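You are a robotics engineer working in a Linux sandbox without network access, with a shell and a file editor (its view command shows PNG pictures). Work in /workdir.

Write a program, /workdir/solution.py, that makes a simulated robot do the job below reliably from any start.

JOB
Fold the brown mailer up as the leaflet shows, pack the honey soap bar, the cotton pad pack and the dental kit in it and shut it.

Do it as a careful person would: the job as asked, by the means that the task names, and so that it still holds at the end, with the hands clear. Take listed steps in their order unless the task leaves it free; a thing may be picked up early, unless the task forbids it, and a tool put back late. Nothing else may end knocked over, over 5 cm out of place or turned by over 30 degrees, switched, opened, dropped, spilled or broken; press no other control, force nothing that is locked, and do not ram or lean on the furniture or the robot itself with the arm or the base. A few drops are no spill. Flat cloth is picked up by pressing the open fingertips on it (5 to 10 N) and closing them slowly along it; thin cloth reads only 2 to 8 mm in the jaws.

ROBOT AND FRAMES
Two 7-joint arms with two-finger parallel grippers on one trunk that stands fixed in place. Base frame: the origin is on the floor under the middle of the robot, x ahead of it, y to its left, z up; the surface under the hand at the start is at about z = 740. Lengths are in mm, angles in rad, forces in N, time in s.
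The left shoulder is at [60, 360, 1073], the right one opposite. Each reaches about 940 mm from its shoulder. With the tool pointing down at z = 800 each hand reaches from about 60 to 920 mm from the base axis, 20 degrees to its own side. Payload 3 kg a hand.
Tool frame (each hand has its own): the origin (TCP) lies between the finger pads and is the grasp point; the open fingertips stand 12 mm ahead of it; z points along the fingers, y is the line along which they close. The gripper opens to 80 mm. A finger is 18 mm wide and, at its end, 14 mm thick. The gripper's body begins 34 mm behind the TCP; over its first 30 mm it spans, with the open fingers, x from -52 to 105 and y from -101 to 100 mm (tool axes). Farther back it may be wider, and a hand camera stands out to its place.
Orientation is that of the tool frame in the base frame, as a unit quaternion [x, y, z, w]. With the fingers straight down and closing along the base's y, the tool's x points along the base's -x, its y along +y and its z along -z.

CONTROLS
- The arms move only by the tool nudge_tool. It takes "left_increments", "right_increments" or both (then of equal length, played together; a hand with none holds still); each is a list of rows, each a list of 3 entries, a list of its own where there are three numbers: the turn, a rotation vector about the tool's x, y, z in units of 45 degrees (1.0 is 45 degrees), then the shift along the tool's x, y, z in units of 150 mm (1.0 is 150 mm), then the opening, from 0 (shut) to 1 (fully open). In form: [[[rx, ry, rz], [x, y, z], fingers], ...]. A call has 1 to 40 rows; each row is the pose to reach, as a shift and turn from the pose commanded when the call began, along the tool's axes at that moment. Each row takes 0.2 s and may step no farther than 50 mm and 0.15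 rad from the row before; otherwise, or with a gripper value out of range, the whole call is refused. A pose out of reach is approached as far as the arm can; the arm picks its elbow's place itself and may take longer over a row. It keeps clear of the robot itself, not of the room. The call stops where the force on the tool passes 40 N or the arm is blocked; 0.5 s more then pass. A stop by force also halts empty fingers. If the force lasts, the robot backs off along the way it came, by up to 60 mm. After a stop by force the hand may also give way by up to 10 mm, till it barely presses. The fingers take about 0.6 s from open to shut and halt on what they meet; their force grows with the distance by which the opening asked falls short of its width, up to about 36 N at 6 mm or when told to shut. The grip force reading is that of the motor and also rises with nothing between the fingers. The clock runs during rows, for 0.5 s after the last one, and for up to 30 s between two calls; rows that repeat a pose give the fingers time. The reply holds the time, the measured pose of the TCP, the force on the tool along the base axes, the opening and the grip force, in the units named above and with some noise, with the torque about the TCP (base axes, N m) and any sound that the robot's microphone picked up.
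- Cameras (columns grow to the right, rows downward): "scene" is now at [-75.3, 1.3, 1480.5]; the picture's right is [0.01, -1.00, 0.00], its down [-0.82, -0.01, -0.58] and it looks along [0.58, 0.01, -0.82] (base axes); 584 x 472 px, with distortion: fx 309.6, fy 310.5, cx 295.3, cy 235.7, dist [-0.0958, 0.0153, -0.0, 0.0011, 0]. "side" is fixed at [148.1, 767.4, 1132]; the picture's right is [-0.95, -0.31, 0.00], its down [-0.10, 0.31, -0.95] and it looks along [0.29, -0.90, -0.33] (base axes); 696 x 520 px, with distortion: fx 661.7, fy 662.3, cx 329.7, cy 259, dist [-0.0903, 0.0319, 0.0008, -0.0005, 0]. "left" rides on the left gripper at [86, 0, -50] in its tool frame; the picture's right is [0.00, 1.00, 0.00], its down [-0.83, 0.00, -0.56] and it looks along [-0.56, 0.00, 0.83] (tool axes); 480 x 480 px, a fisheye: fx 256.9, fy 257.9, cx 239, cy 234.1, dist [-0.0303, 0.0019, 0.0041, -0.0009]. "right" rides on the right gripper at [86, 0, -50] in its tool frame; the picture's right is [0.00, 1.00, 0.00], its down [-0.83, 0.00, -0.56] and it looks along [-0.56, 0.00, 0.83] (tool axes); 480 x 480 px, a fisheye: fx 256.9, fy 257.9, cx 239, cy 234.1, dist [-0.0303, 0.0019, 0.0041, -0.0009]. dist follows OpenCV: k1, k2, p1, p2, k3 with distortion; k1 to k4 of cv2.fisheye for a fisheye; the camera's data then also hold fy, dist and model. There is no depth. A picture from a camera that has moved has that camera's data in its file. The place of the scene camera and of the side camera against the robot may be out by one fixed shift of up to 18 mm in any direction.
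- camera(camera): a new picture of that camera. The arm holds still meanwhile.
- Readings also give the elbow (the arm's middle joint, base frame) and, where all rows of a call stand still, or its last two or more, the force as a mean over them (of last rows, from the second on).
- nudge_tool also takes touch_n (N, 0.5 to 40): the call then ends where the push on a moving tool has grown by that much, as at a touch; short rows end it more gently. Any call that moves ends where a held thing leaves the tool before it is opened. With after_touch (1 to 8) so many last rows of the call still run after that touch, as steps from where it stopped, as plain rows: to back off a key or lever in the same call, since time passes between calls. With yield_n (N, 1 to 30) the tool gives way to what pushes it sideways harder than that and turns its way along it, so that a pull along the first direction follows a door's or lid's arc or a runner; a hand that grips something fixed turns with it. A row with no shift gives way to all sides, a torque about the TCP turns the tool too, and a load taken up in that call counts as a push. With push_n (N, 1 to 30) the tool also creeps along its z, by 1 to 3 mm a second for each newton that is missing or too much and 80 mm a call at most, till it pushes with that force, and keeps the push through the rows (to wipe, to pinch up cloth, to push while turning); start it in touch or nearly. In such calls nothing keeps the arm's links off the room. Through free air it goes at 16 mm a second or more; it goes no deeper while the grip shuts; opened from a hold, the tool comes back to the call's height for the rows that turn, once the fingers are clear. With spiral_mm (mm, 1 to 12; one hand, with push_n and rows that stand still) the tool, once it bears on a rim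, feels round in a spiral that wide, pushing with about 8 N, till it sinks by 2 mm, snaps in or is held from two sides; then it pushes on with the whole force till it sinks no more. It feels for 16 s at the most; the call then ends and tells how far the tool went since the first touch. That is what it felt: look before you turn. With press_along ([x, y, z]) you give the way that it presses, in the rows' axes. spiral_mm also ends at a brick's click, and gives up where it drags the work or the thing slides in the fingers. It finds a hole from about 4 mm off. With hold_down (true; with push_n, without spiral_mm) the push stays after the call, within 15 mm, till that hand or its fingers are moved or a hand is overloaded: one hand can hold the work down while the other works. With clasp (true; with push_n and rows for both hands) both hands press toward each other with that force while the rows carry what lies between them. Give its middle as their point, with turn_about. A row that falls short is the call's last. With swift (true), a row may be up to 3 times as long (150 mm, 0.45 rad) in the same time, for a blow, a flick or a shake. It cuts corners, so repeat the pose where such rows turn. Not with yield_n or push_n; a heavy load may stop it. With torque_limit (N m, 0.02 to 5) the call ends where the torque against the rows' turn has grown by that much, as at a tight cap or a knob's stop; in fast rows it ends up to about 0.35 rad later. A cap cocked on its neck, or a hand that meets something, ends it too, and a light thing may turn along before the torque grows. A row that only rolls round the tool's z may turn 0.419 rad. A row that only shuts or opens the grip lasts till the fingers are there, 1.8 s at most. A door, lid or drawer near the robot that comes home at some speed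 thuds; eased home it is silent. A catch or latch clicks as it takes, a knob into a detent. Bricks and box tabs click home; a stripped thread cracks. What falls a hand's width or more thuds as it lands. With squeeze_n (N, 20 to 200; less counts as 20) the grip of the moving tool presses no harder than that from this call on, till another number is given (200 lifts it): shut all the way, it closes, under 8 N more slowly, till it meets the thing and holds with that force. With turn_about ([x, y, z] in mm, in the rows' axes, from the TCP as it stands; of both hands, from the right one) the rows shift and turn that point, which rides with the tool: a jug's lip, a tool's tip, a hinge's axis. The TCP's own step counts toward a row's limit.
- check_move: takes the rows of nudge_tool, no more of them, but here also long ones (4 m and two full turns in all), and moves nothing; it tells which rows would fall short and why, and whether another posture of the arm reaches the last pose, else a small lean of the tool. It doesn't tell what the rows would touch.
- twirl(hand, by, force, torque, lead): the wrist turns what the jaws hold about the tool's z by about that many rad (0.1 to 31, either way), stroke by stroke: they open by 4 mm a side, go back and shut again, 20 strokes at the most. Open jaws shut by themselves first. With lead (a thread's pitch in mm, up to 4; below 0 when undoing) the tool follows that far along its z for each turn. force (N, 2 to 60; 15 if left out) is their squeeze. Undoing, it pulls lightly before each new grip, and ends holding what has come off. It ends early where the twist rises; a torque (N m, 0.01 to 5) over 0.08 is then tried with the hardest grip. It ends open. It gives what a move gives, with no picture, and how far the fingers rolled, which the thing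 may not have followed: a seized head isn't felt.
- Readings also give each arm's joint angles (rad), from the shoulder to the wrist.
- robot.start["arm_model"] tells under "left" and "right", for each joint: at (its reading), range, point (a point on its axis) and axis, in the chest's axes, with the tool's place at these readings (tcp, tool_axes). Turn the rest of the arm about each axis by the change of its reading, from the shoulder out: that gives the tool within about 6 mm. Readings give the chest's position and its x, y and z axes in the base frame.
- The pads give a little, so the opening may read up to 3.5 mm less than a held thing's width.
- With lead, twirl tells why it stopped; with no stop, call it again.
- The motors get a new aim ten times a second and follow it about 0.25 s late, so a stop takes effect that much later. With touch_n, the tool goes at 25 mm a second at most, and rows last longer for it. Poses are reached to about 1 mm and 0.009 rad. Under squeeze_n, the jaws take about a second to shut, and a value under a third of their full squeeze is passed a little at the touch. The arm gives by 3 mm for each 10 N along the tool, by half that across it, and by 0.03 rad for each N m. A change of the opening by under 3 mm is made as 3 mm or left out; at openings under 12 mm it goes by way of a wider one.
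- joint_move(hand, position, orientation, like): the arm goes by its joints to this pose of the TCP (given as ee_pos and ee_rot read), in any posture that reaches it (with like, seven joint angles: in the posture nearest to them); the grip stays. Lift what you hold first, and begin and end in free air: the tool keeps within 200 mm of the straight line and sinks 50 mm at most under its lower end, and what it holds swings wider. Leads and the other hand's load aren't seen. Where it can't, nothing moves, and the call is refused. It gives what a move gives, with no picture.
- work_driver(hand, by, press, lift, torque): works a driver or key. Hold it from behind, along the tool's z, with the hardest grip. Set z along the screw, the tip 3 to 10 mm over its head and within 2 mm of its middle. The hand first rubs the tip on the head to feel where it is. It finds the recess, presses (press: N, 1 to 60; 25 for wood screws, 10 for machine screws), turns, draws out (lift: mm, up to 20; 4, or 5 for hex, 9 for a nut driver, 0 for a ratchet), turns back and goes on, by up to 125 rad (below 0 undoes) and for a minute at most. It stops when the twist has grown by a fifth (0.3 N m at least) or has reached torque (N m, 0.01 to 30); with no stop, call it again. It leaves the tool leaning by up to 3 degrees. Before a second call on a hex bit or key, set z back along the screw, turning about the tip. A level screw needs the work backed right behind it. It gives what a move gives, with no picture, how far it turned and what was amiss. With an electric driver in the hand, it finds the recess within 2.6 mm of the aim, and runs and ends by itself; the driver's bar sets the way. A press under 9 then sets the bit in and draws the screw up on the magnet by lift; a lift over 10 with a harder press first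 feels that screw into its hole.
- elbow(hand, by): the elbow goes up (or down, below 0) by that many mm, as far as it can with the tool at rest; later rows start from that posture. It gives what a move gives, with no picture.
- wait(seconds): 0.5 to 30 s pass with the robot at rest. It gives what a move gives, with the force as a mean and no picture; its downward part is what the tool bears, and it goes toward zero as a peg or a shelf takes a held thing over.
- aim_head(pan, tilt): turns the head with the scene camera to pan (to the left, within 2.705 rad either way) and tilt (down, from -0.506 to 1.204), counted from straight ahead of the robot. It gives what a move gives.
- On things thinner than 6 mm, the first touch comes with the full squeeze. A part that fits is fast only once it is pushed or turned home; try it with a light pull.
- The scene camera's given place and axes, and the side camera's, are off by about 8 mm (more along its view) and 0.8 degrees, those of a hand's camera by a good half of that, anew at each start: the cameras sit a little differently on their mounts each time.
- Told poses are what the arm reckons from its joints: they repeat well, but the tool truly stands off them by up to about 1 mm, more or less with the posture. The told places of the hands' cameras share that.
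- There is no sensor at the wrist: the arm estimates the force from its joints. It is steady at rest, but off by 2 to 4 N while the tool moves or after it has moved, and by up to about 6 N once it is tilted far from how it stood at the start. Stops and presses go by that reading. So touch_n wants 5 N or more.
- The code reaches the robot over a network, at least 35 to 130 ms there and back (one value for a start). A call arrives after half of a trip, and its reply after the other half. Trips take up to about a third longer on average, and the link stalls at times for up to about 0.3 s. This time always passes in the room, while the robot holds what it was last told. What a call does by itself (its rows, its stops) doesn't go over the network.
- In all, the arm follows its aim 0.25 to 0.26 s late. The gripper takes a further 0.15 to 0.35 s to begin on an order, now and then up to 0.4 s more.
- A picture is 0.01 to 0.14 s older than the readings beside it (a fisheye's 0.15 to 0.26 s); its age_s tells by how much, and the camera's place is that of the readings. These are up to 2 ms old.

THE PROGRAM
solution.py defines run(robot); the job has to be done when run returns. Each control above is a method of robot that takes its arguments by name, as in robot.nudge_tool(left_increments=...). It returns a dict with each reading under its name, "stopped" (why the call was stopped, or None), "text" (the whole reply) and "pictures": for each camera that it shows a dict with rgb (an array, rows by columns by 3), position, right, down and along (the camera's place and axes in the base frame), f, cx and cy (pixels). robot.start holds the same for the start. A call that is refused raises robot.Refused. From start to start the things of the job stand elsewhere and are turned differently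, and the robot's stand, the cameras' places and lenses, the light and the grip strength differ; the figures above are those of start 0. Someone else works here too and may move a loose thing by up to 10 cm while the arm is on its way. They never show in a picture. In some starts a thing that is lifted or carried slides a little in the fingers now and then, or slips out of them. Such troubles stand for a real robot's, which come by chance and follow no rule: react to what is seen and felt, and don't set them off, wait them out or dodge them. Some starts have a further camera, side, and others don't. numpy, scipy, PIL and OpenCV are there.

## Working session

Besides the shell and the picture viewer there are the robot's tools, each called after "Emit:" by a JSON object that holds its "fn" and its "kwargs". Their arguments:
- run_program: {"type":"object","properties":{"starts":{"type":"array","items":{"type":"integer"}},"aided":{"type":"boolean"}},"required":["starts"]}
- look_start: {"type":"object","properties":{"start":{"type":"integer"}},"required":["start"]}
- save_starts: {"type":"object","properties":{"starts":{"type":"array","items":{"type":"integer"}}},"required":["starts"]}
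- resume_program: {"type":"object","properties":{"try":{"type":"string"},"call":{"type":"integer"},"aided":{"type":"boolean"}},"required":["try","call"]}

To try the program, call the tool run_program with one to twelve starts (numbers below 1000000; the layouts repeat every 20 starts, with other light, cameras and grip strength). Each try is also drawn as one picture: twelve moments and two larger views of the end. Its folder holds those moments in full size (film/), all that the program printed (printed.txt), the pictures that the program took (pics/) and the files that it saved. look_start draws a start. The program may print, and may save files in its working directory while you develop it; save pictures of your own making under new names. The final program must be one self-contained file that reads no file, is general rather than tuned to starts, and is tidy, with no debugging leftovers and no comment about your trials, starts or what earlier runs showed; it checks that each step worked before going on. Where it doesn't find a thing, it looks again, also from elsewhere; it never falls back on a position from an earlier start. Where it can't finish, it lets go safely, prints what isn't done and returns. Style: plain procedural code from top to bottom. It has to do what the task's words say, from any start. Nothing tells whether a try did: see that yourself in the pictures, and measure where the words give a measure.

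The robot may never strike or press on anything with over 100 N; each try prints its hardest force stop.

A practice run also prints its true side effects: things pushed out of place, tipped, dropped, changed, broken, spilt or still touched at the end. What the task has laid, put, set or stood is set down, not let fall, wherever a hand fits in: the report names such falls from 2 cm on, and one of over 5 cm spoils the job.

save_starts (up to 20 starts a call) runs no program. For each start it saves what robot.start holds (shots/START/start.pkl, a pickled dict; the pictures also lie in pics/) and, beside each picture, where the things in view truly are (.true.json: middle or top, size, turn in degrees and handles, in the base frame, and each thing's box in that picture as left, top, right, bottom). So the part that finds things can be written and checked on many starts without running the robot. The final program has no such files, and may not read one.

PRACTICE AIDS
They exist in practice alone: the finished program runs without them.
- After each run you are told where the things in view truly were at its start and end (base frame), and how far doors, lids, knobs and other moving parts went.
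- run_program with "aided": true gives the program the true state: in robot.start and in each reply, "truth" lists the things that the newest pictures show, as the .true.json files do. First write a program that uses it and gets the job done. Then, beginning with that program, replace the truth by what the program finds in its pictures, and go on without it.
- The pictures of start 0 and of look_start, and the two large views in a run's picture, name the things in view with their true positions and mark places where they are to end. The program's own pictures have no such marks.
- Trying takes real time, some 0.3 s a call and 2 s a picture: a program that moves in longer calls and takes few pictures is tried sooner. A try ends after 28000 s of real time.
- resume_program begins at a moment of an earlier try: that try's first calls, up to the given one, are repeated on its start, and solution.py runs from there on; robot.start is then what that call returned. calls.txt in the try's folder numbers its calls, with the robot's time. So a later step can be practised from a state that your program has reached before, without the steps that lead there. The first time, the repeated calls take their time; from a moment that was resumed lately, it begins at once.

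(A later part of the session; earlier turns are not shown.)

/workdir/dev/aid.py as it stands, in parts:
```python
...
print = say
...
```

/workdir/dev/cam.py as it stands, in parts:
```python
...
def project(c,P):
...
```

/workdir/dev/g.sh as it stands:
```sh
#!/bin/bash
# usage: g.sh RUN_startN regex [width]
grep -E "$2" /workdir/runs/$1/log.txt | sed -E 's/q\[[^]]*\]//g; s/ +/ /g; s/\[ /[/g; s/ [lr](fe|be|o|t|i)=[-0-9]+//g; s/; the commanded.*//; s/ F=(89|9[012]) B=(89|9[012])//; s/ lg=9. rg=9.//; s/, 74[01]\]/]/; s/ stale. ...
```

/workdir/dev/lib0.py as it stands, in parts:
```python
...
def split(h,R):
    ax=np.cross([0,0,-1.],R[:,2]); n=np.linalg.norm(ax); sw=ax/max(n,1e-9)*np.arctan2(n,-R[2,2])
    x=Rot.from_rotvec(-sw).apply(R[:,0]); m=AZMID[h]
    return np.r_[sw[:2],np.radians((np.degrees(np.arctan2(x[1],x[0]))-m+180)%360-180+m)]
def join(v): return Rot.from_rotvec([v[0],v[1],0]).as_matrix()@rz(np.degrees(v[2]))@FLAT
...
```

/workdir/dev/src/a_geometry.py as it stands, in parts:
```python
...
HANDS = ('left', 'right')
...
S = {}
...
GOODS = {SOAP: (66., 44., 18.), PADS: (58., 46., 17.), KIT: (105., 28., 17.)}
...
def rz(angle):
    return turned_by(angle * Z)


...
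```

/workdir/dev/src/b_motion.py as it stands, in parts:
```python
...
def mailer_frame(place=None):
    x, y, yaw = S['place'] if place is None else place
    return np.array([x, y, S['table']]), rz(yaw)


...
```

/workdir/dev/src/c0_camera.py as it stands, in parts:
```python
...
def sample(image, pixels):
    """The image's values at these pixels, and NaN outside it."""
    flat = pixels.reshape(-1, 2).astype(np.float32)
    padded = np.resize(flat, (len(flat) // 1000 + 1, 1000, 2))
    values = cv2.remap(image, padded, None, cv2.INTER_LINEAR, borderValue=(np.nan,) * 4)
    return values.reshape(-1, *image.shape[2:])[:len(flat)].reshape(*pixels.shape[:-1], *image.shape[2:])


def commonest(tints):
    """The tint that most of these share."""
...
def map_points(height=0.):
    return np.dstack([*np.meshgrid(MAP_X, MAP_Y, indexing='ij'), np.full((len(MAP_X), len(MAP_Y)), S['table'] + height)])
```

Emit:
{"fn": "resume_program", "kwargs": {"try": "075_start20", "call": 302, "aided": true}}

```text
start 20: the program ran to its end; ended at 884 s after 31 calls; force stops 0; side effects: none; picture: runs/076_start20/film.png
truly, at the start (base frame, mm): brown mailer middle [403.0, -194.0, 741.0], turned -76.0 degrees; honey soap bar middle [544.0, 147.0, 753.0], turned 45.0 degrees; brown mailer inside top [407.0, -193.0, 743.0], turned -76.0 degrees; cotton pad pack middle [496.0, 215.0, 752.0], turned 38.0 degrees; dental kit middle [453.0, 276.0, 752.0], turned 32.0 degrees; welcome goods tray middle [500.0, 209.0, 744.0], turned 35.0 degrees; brown mailer right lid wing middle [604.0, -258.0, 741.0], turned to 0.0 degrees (shut 90.0, open 0.0); brown mailer right back ear middle [519.0, -289.0, 741.0], turned to 0.0 degrees (shut 90.0, open 0.0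); brown mailer lid middle [576.0, -150.0, 741.0], turned to -0.0 degrees (shut 90.0, open 0.0); brown mailer back wall middle [491.0, -172.0, 741.0], turned to -0.0 degrees (shut 90.0, open 0.0); brown mailer right outer wall middle [436.0, -321.0, 741.0], turned to -0.0 degrees (shut 90.0, open 0.0); brown mailer right wall top middle [444.0, -356.0, 741.0], turned to 0.0 degrees (shut 90.0, open 0.0); brown mailer right inner wall middle [453.0, -390.0, 741.0], turned to 0.0 degrees (shut 90.0, open 0.0); brown mailer tuck flap middle [658.0, -129.0, 741.0], turned to -0.0 degrees (shut 90.0, open 0.0); mailer leaflet middle [835.0, -217.0, 873.0], turned -96.0 degrees; brown mailer left lid wing middle [549.0, -43.0, 741.0], turned to 0.0 degrees (shut 90.0, open 0.0)
truly, at the end (base frame, mm): brown mailer middle [434.0, -117.0, 741.0], turned -87.0 degrees; honey soap bar middle [465.0, -78.0, 752.0], turned 94.0 degrees; brown mailer inside top [438.0, -117.0, 743.0], turned -87.0 degrees; cotton pad pack middle [464.0, -156.0, 751.0], turned 92.0 degrees; dental kit middle [423.0, -114.0, 751.0], turned 93.0 degrees; brown mailer left wall top middle [428.0, -22.0, 807.0], turned to 89.2 degrees (shut 90.0, open 0.0); brown mailer right wall top middle [440.0, -212.0, 807.0], turned to 88.4 degrees (shut 90.0, open 0.0); brown mailer left outer wall middle [428.0, -19.0, 774.0], turned to 89.6 degrees (shut 90.0, open 0.0); brown mailer right front ear middle [407.0, -214.0, 773.0], turned to 89.5 degrees (shut 90.0, open 0.0); brown mailer right outer wall middle [440.0, -216.0, 774.0], turned to 89.6 degrees (shut 90.0, open 0.0); brown mailer left lid wing middle [430.0, -31.0, 780.0], turned to 91.7 degrees (shut 90.0, open 0.0); brown mailer right lid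 wing middle [440.0, -203.0, 780.0], turned to 93.0 degrees (shut 90.0, open 0.0); brown mailer left front ear middle [396.0, -24.0, 773.0], turned to 89.5 degrees (shut 90.0, open 0.0); brown mailer left inner wall middle [429.0, -26.0, 775.0], turned to 90.2 degrees (shut 90.0, open 0.0); brown mailer right inner wall middle [439.0, -208.0, 775.0], turned to 91.0 degrees (shut 90.0, open 0.0); brown mailer left back ear middle [460.0, -20.0, 772.0], turned to 89.5 degrees (shut 90.0, open 0.0)
truly, parts that move: brown mailer right lid wing turns from 90 (shut) to 0 (open) degrees: 0 at the start, -0.6 to 156.9 on the way, 93 at the end; brown mailer right back ear turns from 90 (shut) to 0 (open) degrees: 0 at the start, 0 to 160.2 on the way, 89.5 at the end; brown mailer lid turns from 90 (shut) to 0 (open) degrees: -0 at the start, -73 to 91.3 on the way, 91.3 at the end; brown mailer back wall turns from 90 (shut) to 0 (open) degrees: -0 at the start, -0 to 138.1 on the way, 91.1 at the end; brown mailer right outer wall turns from 90 (shut) to 0 (open) degrees: -0 at the start, -0.1 to 90 on the way, 89.6 at the end; brown mailer right wall top turns from 90 (shut) to 0 (open) degrees: 0 at the start, 0 to 97.9 on the way, 88.4 at the end; brown mailer right inner wall turns from 90 (shut) to 0 (open) degrees: 0 at the start, 0 to 110.2 on the way, 91 at the end; brown mailer tuck flap turns from 90 (shut) to 0 (open) degrees: -0 at the start, -0 to 117.8 on the way, 88.4 at the end
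```

```bash
cd /workdir; dev/g.sh 076_start20 . 130 | sed -E 's/ swing:[0-9]+//'
```

```text
1 t767 settle:290 L=5 T=68 M[434, -118] y-86 t0 
2 t770 shut_lid:957 |r [0 43 178] F[-1 -1 -1] w80 L=5 T=68 M[434, -118] y-86 t0 
3 t773 shut_lid:958 |r [0 22 146] F[1 -2 0] w80 L=13 T=89 M[434, -118] y-86 t0 
4 t774 shut_lid:959 |r [0 28 137] F[1 -1 2] w75 L=12 T=104 M[437, -117] y-86 t0 
5 t776 shut_lid:960 |r [0 24 139] F[0 1 0] w58 L=12 T=110 M[437, -117] y-86 t0 
6 t777 shut_lid:962 |r [0 26 136] F[-1 -2 2] w54 L=13 T=118 M[437, -117] y-86 t0 
7 t783 shut_lid:963 |r [0 26 136] F[-1 -2 2] w54 L=13 T=118 M[437, -117] y-86 t0 
8 t785 shut_lid:964 |r [0 5 123] F[0 0 1] w54 L=29 T=115 M[438, -118] y-86 t0 
9 t787 shut_lid:965 |r [0 -11 99] F[0 0 3] w54 L=51 T=114 M[440, -117] y-86 t0 
10 t789 shut_lid:966 |r [-1 -16 87] F[-1 0 2] w54 L=61 T=112 M[441, -116] y-86 t0 
11 t790 shut_lid:970 |r [0 -20 87] F[0 1 2] w58 L=63 T=105 M[440, -117] y-86 t0 
12 t792 shut_lid:970 |r [-1 -32 83] F[0 1 2] w80 L=66 T=104 M[435, -117] y-87 t0 
13 t794 shut_lid:971 |r [-1 -37 67] F[1 -2 4] w80 L=84 T=95 M[434, -117] y-87 t0 
14 t797 shut_lid:972 |r [0 -37 156] F[0 -1 0] w80 L=84 T=95 M[434, -117] y-87 t0 
15 t799 park:280 L=84 T=95 M[434, -117] y-87 t0 
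16 t800 park:280 look:1207 L=84 T=95 M[434, -117] y-87 t0 
## LOOK1 c19 t800 put the tuck flap in: L=84 T=95 M[434, -117] y-87 t0
20 t803 press_lid:977 |r [-1 -41 90] F[1 0 -1] w60 L=84 T=95 M[434, -117] y-87 t0 
21 t808 press_lid:978 |r [0 -41 64] F[0 0 1] w60 L=91 T=88 M[434, -117] y-87 t0 !! row 18 (right hand):  changed by as much as was
22 t816 press_lid:979 |r [0 -41 64] F[0 -1 0] w60 L=91 T=88 M[434, -117] y-87 t0 
23 t819 press_lid:980 |r [-1 -41 154] F[0 0 -1] w60 L=91 T=88 M[434, -117] y-87 t0 
24 t822 park:280 L=91 T=88 M[434, -117] y-87 t0 
25 t822 park:280 look:1207 L=91 T=88 M[434, -117] y-87 t0 
## LOOK2 c28 t822 press the lid home: L=91 T=88 M[434, -117] y-87 t0
29 t843 shut_box:1260 run:1089 run:1198 L=91 T=88 M[434, -117] y-87 t0 
30 t864 shut_box:1260 run:1089 run:1198 L=91 T=88 M[434, -117] y-87 t0 
31 t884 shut_box:1260 run:1089 run:1198 L=91 T=88 M[434, -117] y-87 t0 
## The mailer is folded, packed and shut.
```

```bash
cd /workdir
cat > dev/vl.py <<'P'
"""offline loader for look pickles"""
import sys,pickle,glob,os; sys.path[:0]=['/workdir','/workdir/dev']
import numpy as np, cv2
def load(run,n): return pickle.load(open(f'/workdir/runs/{run}/look{n:02d}.pkl','rb'))
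def count(run): return len(glob.glob(f'/workdir/runs/{run}/look*.pkl'))
def mont(ims,cols,path='/tmp/o.png',size=None):
    h=max(i.shape[0] for i in ims); w=max(i.shape[1] for i in ims)
    ims=[np.pad(i,((0,h-i.shape[0]),(0,w-i.shape[1]),(0,0))) for i in ims]
    ims+=[ims[0]*0]*(-len(ims)%cols)
    m=np.vstack([np.hstack(ims[i:i+cols]) for i in range(0,len(ims),cols)])
    if size: m=cv2.resize(m,None,fx=size,fy=size,interpolation=cv2.INTER_AREA)
    cv2.imwrite(path,np.ascontiguousarray(m[...,::-1]).astype(np.uint8))
P
python3 - <<'P'
import sys; sys.path.insert(0,'/workdir/dev')
from vl import *
r='075_start33'
print([(n,load(r,n)['what'][:22]) for n in range(1,count(r)+1)])
ims=[]
for n in (5,8,20):
    ims+=[v['rgb'][:, :480] if v['name']!='scene' else v['rgb'][:,60:540] for v in load(r,n)['views']]
mont(ims,3)
v=load(r,5)['views'][1]; print({k:(v[k] if k not in('rgb','hands') else '') for k in v})
P
```

```text
[(1, 'survey'), (2, 'start'), (3, 'fold up the front wall'), (4, 'fold up the back wall'), (5, 'fold in the right ears'), (6, 'fold in the left ears'), (7, 'crease the right side'), (8, 'lock the right side'), (9, 'crease the left side'), (10, 'lock the left side'), (11, 'bend the lid back'), (12, 'hover honey soap bar'), (13, 'pack the honey soap ba'), (14, 'hover cotton pad pack'), (15, 'pack the cotton pad pa'), (16, 'hover dental kit'), (17, 'pack the dental kit'), (18, 'fold the right wing'), (19, 'fold the left wing'), (20, 'raise the lid'), (21, 'put the tuck flap in')]
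{'position': array([ 430.3,  152.7, 1072. ]), 'right': array([ 9.401e-01,  3.410e-01, -4.000e-04]), 'down': array([ 0.2823, -0.7775,  0.562 ]), 'along': array([ 0.1913, -0.5284, -0.8272]), 'f': 256.9, 'cx': 239.0, 'cy': 234.1, 'fy': 257.9, 'dist': array([-0.0303,  0.0019,  0.0041, -0.0009]), 'model': 'fisheye', 'age_s': 0.212, 'rgb': '', 'name': 'left', 'told axes': array([[ 9.401e-01,  2.823e-01,  1.913e-01],
       [ 3.410e-01, -7.775e-01, -5.284e-01],
       [-4.000e-04,  5.620e-01, -8.272e-01]]), 'hands': ''}
```

View /tmp/o.png

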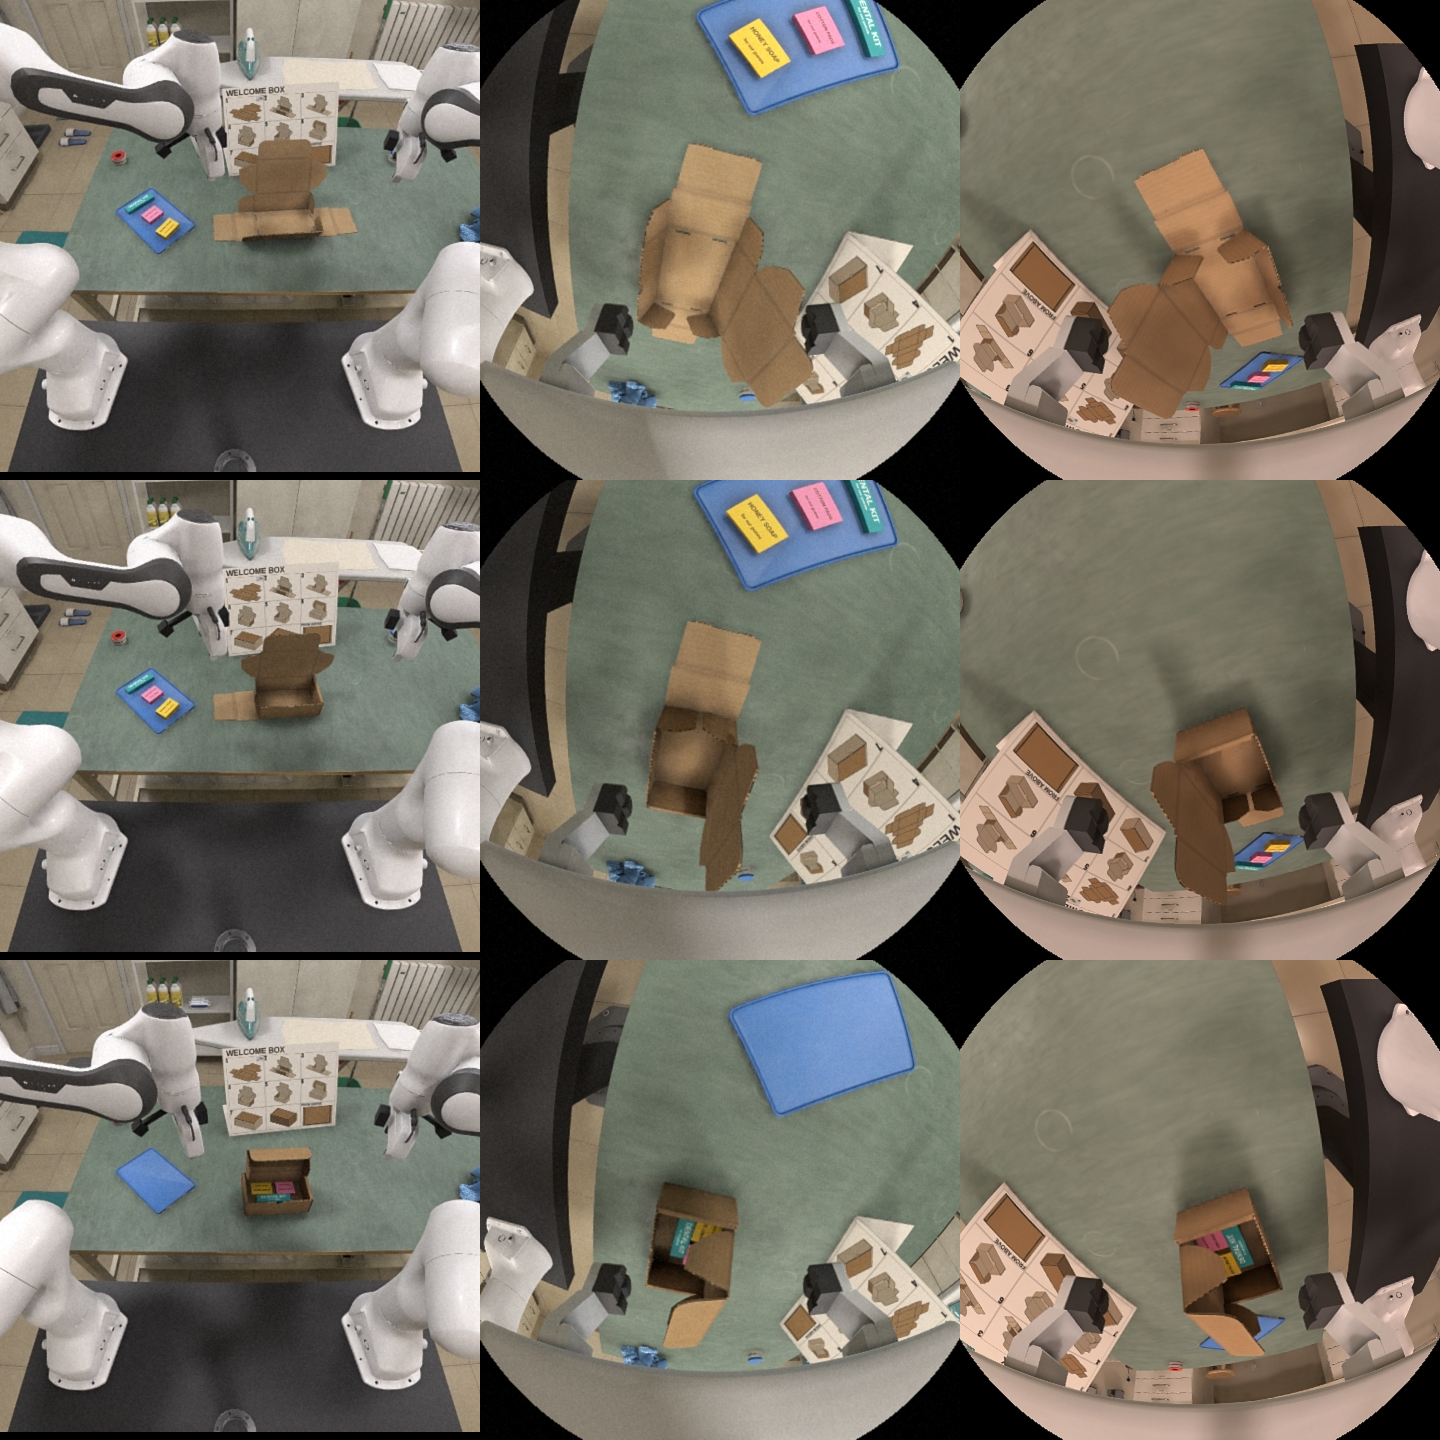

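```bash
cd /workdir; cat > /tmp/c.py <<'P'
import sys; sys.path.insert(0,'/workdir/dev')
from vl import *
import glob
src=''.join(open(f).read() for f in sorted(glob.glob('/workdir/dev/src/[abc]*.py'))); exec(src)
S.update(table=740.,mount={c:np.zeros(6) for c in ('scene',*HANDS)})
def tint(v):
    r,g,b=np.moveaxis(np.log(cv2.GaussianBlur(v['rgb'].astype(np.float32),(0,0),.7)+4),2,0); return np.dstack([r-g,b-g,g])
np.set_printoptions(precision=2,suppress=True,linewidth=200)
for run in sorted(glob.glob('/workdir/runs/075_*')+glob.glob('/workdir/runs/066_*')):
    run=run.split('/')[-1]; d=load(run,2); out=run[4:]+' '
    T=d['truth']
    for v in d['views'][:2]:
        t=tint(v); m=T['brown mailer']; pl=np.array([*m['centre'][:2],m['yaw']]); o,R=mailer_frame(pl)
        pts=map_points(); tab=commonest(sample(t,project(v,pts[(abs(pts[...,0]-600)<200)&(abs(pts[...,1]+50)<450)])))
        def col(p):
            c=np.nanmedian(sample(t,project(v,p)),axis=0); x=c-tab
            return f"{np.degrees(np.arctan2(x[1],x[0])):4.0f}/{np.hypot(*x[:2]):.2f}"
        g=np.array([(x,y,0) for x in np.linspace(-.35,.35,9) for y in np.linspace(-.35,.35,9)])
        out+=f"| G{np.exp(tab[2]):3.0f} c{col(o+(g*(150,100,0)+(0,0,3))@R.T)} "
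        for n,sz in GOODS.items():
            out+=n[0]+col(np.array(T[n]['centre'])+(g*sz+(0,0,9))@rz(T[n]['yaw']).T)+' '
        tr=T['welcome goods tray']; out+='t'+col(np.array(tr['centre'])+np.array([(x,y,0) for x in (-48,48) for y in np.linspace(-90,90,9)])@rz(tr['yaw']).T)
    print(out)
print(tr)
P
python3 /tmp/c.py 2>&1 | grep -v Warn
```

```text
start10 | G133 c -32/0.32 h -37/0.14 c  43/0.54 d 132/0.62 t 121/0.60| G132 c -31/0.33 h -73/0.90 c  28/0.64 d 162/0.38 t 119/0.55
start12 | G174 c -31/0.32 h -69/0.67 c  25/0.52 d 174/0.37 t 123/0.48| G180 c -30/0.33 h -72/0.56 c  31/0.44 d 168/0.41 t 119/0.39
start18 | G144 c -34/0.30 h -74/0.72 c  31/0.61 d 141/0.40 t 118/0.53| G136 c -33/0.30 h -73/0.70 c  29/0.61 d 164/0.42 t 114/0.48
start2 | G129 c -33/0.33 h -73/0.85 c  28/0.66 d 165/0.58 t 121/0.59| G138 c -33/0.33 h -74/0.85 c  29/0.61 d 164/0.41 t 115/0.51
start3 | G144 c -34/0.32 h -75/0.78 c  30/0.59 d 164/0.43 t 124/0.59| G143 c -34/0.32 h -78/0.77 c  33/0.52 d 166/0.46 t 121/0.55
start7 | G140 c -31/0.33 h -71/0.67 c  28/0.59 d 166/0.46 t 121/0.54| G141 c -32/0.33 h -71/0.67 c  28/0.60 d 167/0.45 t 116/0.46
start20 | G135 c -33/0.33 h -69/0.63 c  34/0.60 d 160/0.41 t 118/0.55| G136 c -32/0.35 h -74/0.90 c  29/0.62 d 162/0.40 t 117/0.54
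start21 | G125 c -33/0.33 h -71/0.78 c  27/0.63 d 166/0.56 t 121/0.55| G136 c -32/0.33 h -71/0.80 c  27/0.64 d 167/0.45 t 116/0.48
start22 | G105 c -34/0.35 h -73/0.90 c  27/0.67 d 163/0.37 t 120/0.59| G131 c -33/0.34 h -72/0.84 c  29/0.61 d 162/0.36 t 114/0.50
start24 | G141 c -33/0.34 h -68/0.65 c  38/0.69 d 152/0.72 t 121/0.60| G129 c -34/0.33 h -73/0.89 c  27/0.66 d 165/0.42 t 120/0.57
start29 | G150 c -30/0.32 h -72/0.66 c  37/0.60 d 142/0.67 t 122/0.56| G155 c -32/0.32 h -79/0.61 c  35/0.49 d 163/0.40 t 112/0.45
start31 | G139 c -32/0.33 h -73/0.78 c  29/0.58 d 165/0.60 t 122/0.58| G141 c -31/0.32 h -74/0.70 c  31/0.55 d 164/0.42 t 119/0.53
start33 | G128 c -34/0.33 h -70/0.68 c  43/0.65 d 151/0.68 t 118/0.52| G138 c -32/0.33 h -72/0.80 c  27/0.62 d 160/0.34 t 113/0.45
start35 | G144 c -32/0.33 h -69/0.60 c  32/0.58 d 131/0.40 t 117/0.50| G159 c -32/0.32 h -82/0.77 c  34/0.52 d 161/0.36 t 115/0.49
start36 | G131 c -33/0.34 h -72/0.74 c  29/0.63 d 163/0.43 t 119/0.56| G122 c -33/0.33 h -71/0.69 c  28/0.62 d 164/0.42 t 110/0.44
start39 | G131 c -32/0.33 h -72/0.75 c  28/0.63 d 164/0.45 t 119/0.55| G152 c -31/0.33 h -78/0.63 c  32/0.54 d 166/0.48 t 109/0.43
{'name': 'welcome goods tray', 'centre': [494.0, 174.0, 744.0], 'size': [160.0, 250.0, 8.0], 'yaw': 177.0, 'tilt': 0, 'foot_top_z': [740.0, 748.0]}
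```

```bash
cd /workdir; ls; ls dev dev/src; wc -l dev/src/*.py dev/*.py
```

```text
__pycache__
dev
pics
runs
shots
solution.py
start0
dev:
_res.py
_x.py
aid.py
aid_truth.py
build.sh
cam.py
dry.py
exp010.py
f.sh
g.sh
geom_truth.py
hd.py
kin.py
last.sh
last2.sh
lg.sh
lib0.py
main_exp.py
mk.sh
model.py
mont.py
prim.py
res.sh
src
sum.sh
t_clear.py
t_elbow.py
t_map.py
vl.py
x.py

dev/src:
a_geometry.py
b_motion.py
c0_camera.py
d_plan.py
e_steps.py
f_packing.py
g_main.py
   122 dev/src/a_geometry.py
   190 dev/src/b_motion.py
    58 dev/src/c0_camera.py
   106 dev/src/d_plan.py
   504 dev/src/e_steps.py
    46 dev/src/f_packing.py
    67 dev/src/g_main.py
    20 dev/_res.py
     9 dev/_x.py
   109 dev/aid.py
    29 dev/aid_truth.py
    27 dev/cam.py
    39 dev/dry.py
   112 dev/exp010.py
    15 dev/geom_truth.py
     4 dev/hd.py
    36 dev/kin.py
    97 dev/lib0.py
    14 dev/main_exp.py
    57 dev/model.py
    13 dev/mont.py
   309 dev/prim.py
    17 dev/t_clear.py
    41 dev/t_elbow.py
    22 dev/t_map.py
    12 dev/vl.py
    25 dev/x.py
  2100 total
# NOTES (dev only)
Box frame: origin base centre on table, X box right, Y to lid, truth yaw = direction of X. Card 3 thick. Table z=740.
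Hinges: front/back wall Y=-+57.5 (65 high); ears X=+-95 (to 148); outer wall X=+-98.3, top 163.3, inner 170.1 (to 232, tabs 235); lid Y=122.4; wings X=+-87 (to 141); tuck Y=234 (to 292)
Leaflet: 2 front+back up, 3 ears, 4 sides up, 5 roll inner, 6 wings+tuck, 7 shut (tuck inside front wall)
Hand: body x+-20..32,y+-101,z-34..-100; black box x-52..-30,y+-16,z-50..-88; camera x75..105,y+-12,z-50..-88
Starts 7, 9, 12: blank turned far. Items: soap 66x44x18 yellow, pads 58x46x17 pink, dental 105x28x17 teal; inside zone 152x88
dev/: cam.py (project/rect), mont.py (montage), lib0.py (motion)
Facts: rows that fall short reset commanded pose to reached one (text has 'out of reach'). Force stop resets BOTH hands' commands. touch at step 2mm/row on table gave 40N stop -> go slower. Press stiffness ~2N/mm.
Right hand can't go low within ~270mm of its shoulder axis. Left stretched at ~(620,-170). Two vertical hands >=200mm apart.
Experiments: cat dev/lib0.py + main(robot) > solution.py ; dev/last.sh prints log. truth in every reply (16 things only).
Run 007: friction lift of flat edge WORKS (closed vertical finger side face, tip z~1, preload>=2mm; lateral stiffness 2.3N/mm) but holder must press the BASE panel itself (else weakest crease bends). push_n+hold_down holds well. touch step .7mm/row, touch_n 5 OK.
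Ideas: gripping a raised panel & turning about its hinge needs no holder (table reacts). Side wall roll: pinch double wall to click. Tuck flap must be >=106deg to enter. Dental kit along X needs lid bent back (test range).
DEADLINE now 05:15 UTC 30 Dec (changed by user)
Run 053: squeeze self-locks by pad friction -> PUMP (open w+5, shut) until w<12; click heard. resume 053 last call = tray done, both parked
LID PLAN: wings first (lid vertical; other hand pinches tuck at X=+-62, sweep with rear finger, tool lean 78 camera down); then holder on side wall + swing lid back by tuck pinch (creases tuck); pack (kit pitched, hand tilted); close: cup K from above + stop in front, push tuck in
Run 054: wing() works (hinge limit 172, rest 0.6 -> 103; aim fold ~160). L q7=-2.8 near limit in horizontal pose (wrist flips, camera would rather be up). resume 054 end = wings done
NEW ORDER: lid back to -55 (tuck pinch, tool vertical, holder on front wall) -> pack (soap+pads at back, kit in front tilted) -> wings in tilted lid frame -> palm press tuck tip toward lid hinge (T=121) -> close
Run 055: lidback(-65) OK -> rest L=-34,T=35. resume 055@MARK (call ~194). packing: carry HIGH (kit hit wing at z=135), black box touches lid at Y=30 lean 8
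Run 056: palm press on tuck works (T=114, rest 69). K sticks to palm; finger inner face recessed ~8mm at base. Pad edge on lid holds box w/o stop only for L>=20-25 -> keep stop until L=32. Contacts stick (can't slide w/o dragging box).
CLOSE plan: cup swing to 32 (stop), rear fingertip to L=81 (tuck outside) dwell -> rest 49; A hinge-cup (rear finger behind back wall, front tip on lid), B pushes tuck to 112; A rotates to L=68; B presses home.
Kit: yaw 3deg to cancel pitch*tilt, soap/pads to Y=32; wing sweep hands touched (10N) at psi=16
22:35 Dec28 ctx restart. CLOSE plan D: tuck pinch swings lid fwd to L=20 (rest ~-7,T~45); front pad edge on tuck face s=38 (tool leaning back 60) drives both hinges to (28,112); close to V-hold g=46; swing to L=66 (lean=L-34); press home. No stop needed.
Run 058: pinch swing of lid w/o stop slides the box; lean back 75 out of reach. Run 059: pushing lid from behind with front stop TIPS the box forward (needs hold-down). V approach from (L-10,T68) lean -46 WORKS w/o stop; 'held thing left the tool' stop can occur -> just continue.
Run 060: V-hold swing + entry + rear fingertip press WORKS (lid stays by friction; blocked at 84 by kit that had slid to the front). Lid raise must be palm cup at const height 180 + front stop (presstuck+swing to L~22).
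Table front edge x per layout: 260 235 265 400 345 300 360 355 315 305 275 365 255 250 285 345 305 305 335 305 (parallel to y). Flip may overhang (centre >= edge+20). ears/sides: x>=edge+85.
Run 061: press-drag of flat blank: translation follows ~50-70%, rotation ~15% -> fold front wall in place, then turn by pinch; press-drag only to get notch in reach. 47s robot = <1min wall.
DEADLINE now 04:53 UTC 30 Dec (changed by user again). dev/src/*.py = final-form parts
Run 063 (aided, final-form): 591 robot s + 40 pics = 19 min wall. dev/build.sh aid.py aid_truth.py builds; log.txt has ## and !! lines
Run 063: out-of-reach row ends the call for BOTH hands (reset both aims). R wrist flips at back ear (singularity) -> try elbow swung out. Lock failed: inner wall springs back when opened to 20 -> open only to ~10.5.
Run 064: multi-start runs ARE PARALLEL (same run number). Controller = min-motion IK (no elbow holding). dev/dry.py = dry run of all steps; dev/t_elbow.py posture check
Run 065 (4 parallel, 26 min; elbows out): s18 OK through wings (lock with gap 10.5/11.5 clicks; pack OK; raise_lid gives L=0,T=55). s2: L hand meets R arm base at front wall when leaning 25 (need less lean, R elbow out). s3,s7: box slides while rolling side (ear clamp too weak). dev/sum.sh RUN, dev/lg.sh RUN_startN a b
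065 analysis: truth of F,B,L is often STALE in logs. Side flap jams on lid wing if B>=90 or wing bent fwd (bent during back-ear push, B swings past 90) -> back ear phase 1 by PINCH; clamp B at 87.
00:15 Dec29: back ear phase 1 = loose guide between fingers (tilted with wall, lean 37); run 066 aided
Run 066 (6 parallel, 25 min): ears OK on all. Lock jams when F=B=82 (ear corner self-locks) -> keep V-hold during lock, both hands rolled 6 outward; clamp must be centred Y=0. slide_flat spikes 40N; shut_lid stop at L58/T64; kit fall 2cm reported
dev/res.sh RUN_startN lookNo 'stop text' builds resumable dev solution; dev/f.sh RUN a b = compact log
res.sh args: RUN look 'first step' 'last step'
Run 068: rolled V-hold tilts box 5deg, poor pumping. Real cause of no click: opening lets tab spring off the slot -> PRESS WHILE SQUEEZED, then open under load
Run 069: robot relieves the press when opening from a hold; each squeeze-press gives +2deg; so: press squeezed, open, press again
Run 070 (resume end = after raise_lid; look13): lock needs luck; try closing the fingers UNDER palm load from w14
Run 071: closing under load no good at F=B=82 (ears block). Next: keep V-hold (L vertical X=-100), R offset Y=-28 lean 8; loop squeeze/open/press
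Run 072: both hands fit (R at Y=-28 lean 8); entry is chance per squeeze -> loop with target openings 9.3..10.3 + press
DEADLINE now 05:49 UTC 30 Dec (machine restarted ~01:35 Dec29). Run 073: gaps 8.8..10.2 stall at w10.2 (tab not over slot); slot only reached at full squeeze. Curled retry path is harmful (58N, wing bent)
02:15 Dec29 ctx restart; run 074: lock experiment with fine angles (dev/_x.py)
Run 074: LOCK OK both sides: pump full, open14, squeeze_n=20, press z18/15 (20N) -> click; open 13, press to seat. retry hit wing because black box at Y=67
Run 075 (aided, starts 20,21,22,24,29,31,33,35,36,39): all locks OK; lid shut on 24,29,31,33,35,39; tuck missed on 20,21,36; 22 failed front wall (after slide). pickles good for vision
075 analysis: V-hold is force-limited (box slides back 14mm, T only 104-108) -> deeper asymmetric V (44 on tuck, 56 on lid), formed at L~10, overfold 122. Disturbance = good moved 30-70mm AFTER hover look at 110mm. Front wall: right elbow must be UP (shoulder housing meets left wrist)
Run 076: deep asymmetric V works (T=112 at entry), lid stays at 91 for 60s. NEXT: vision
```

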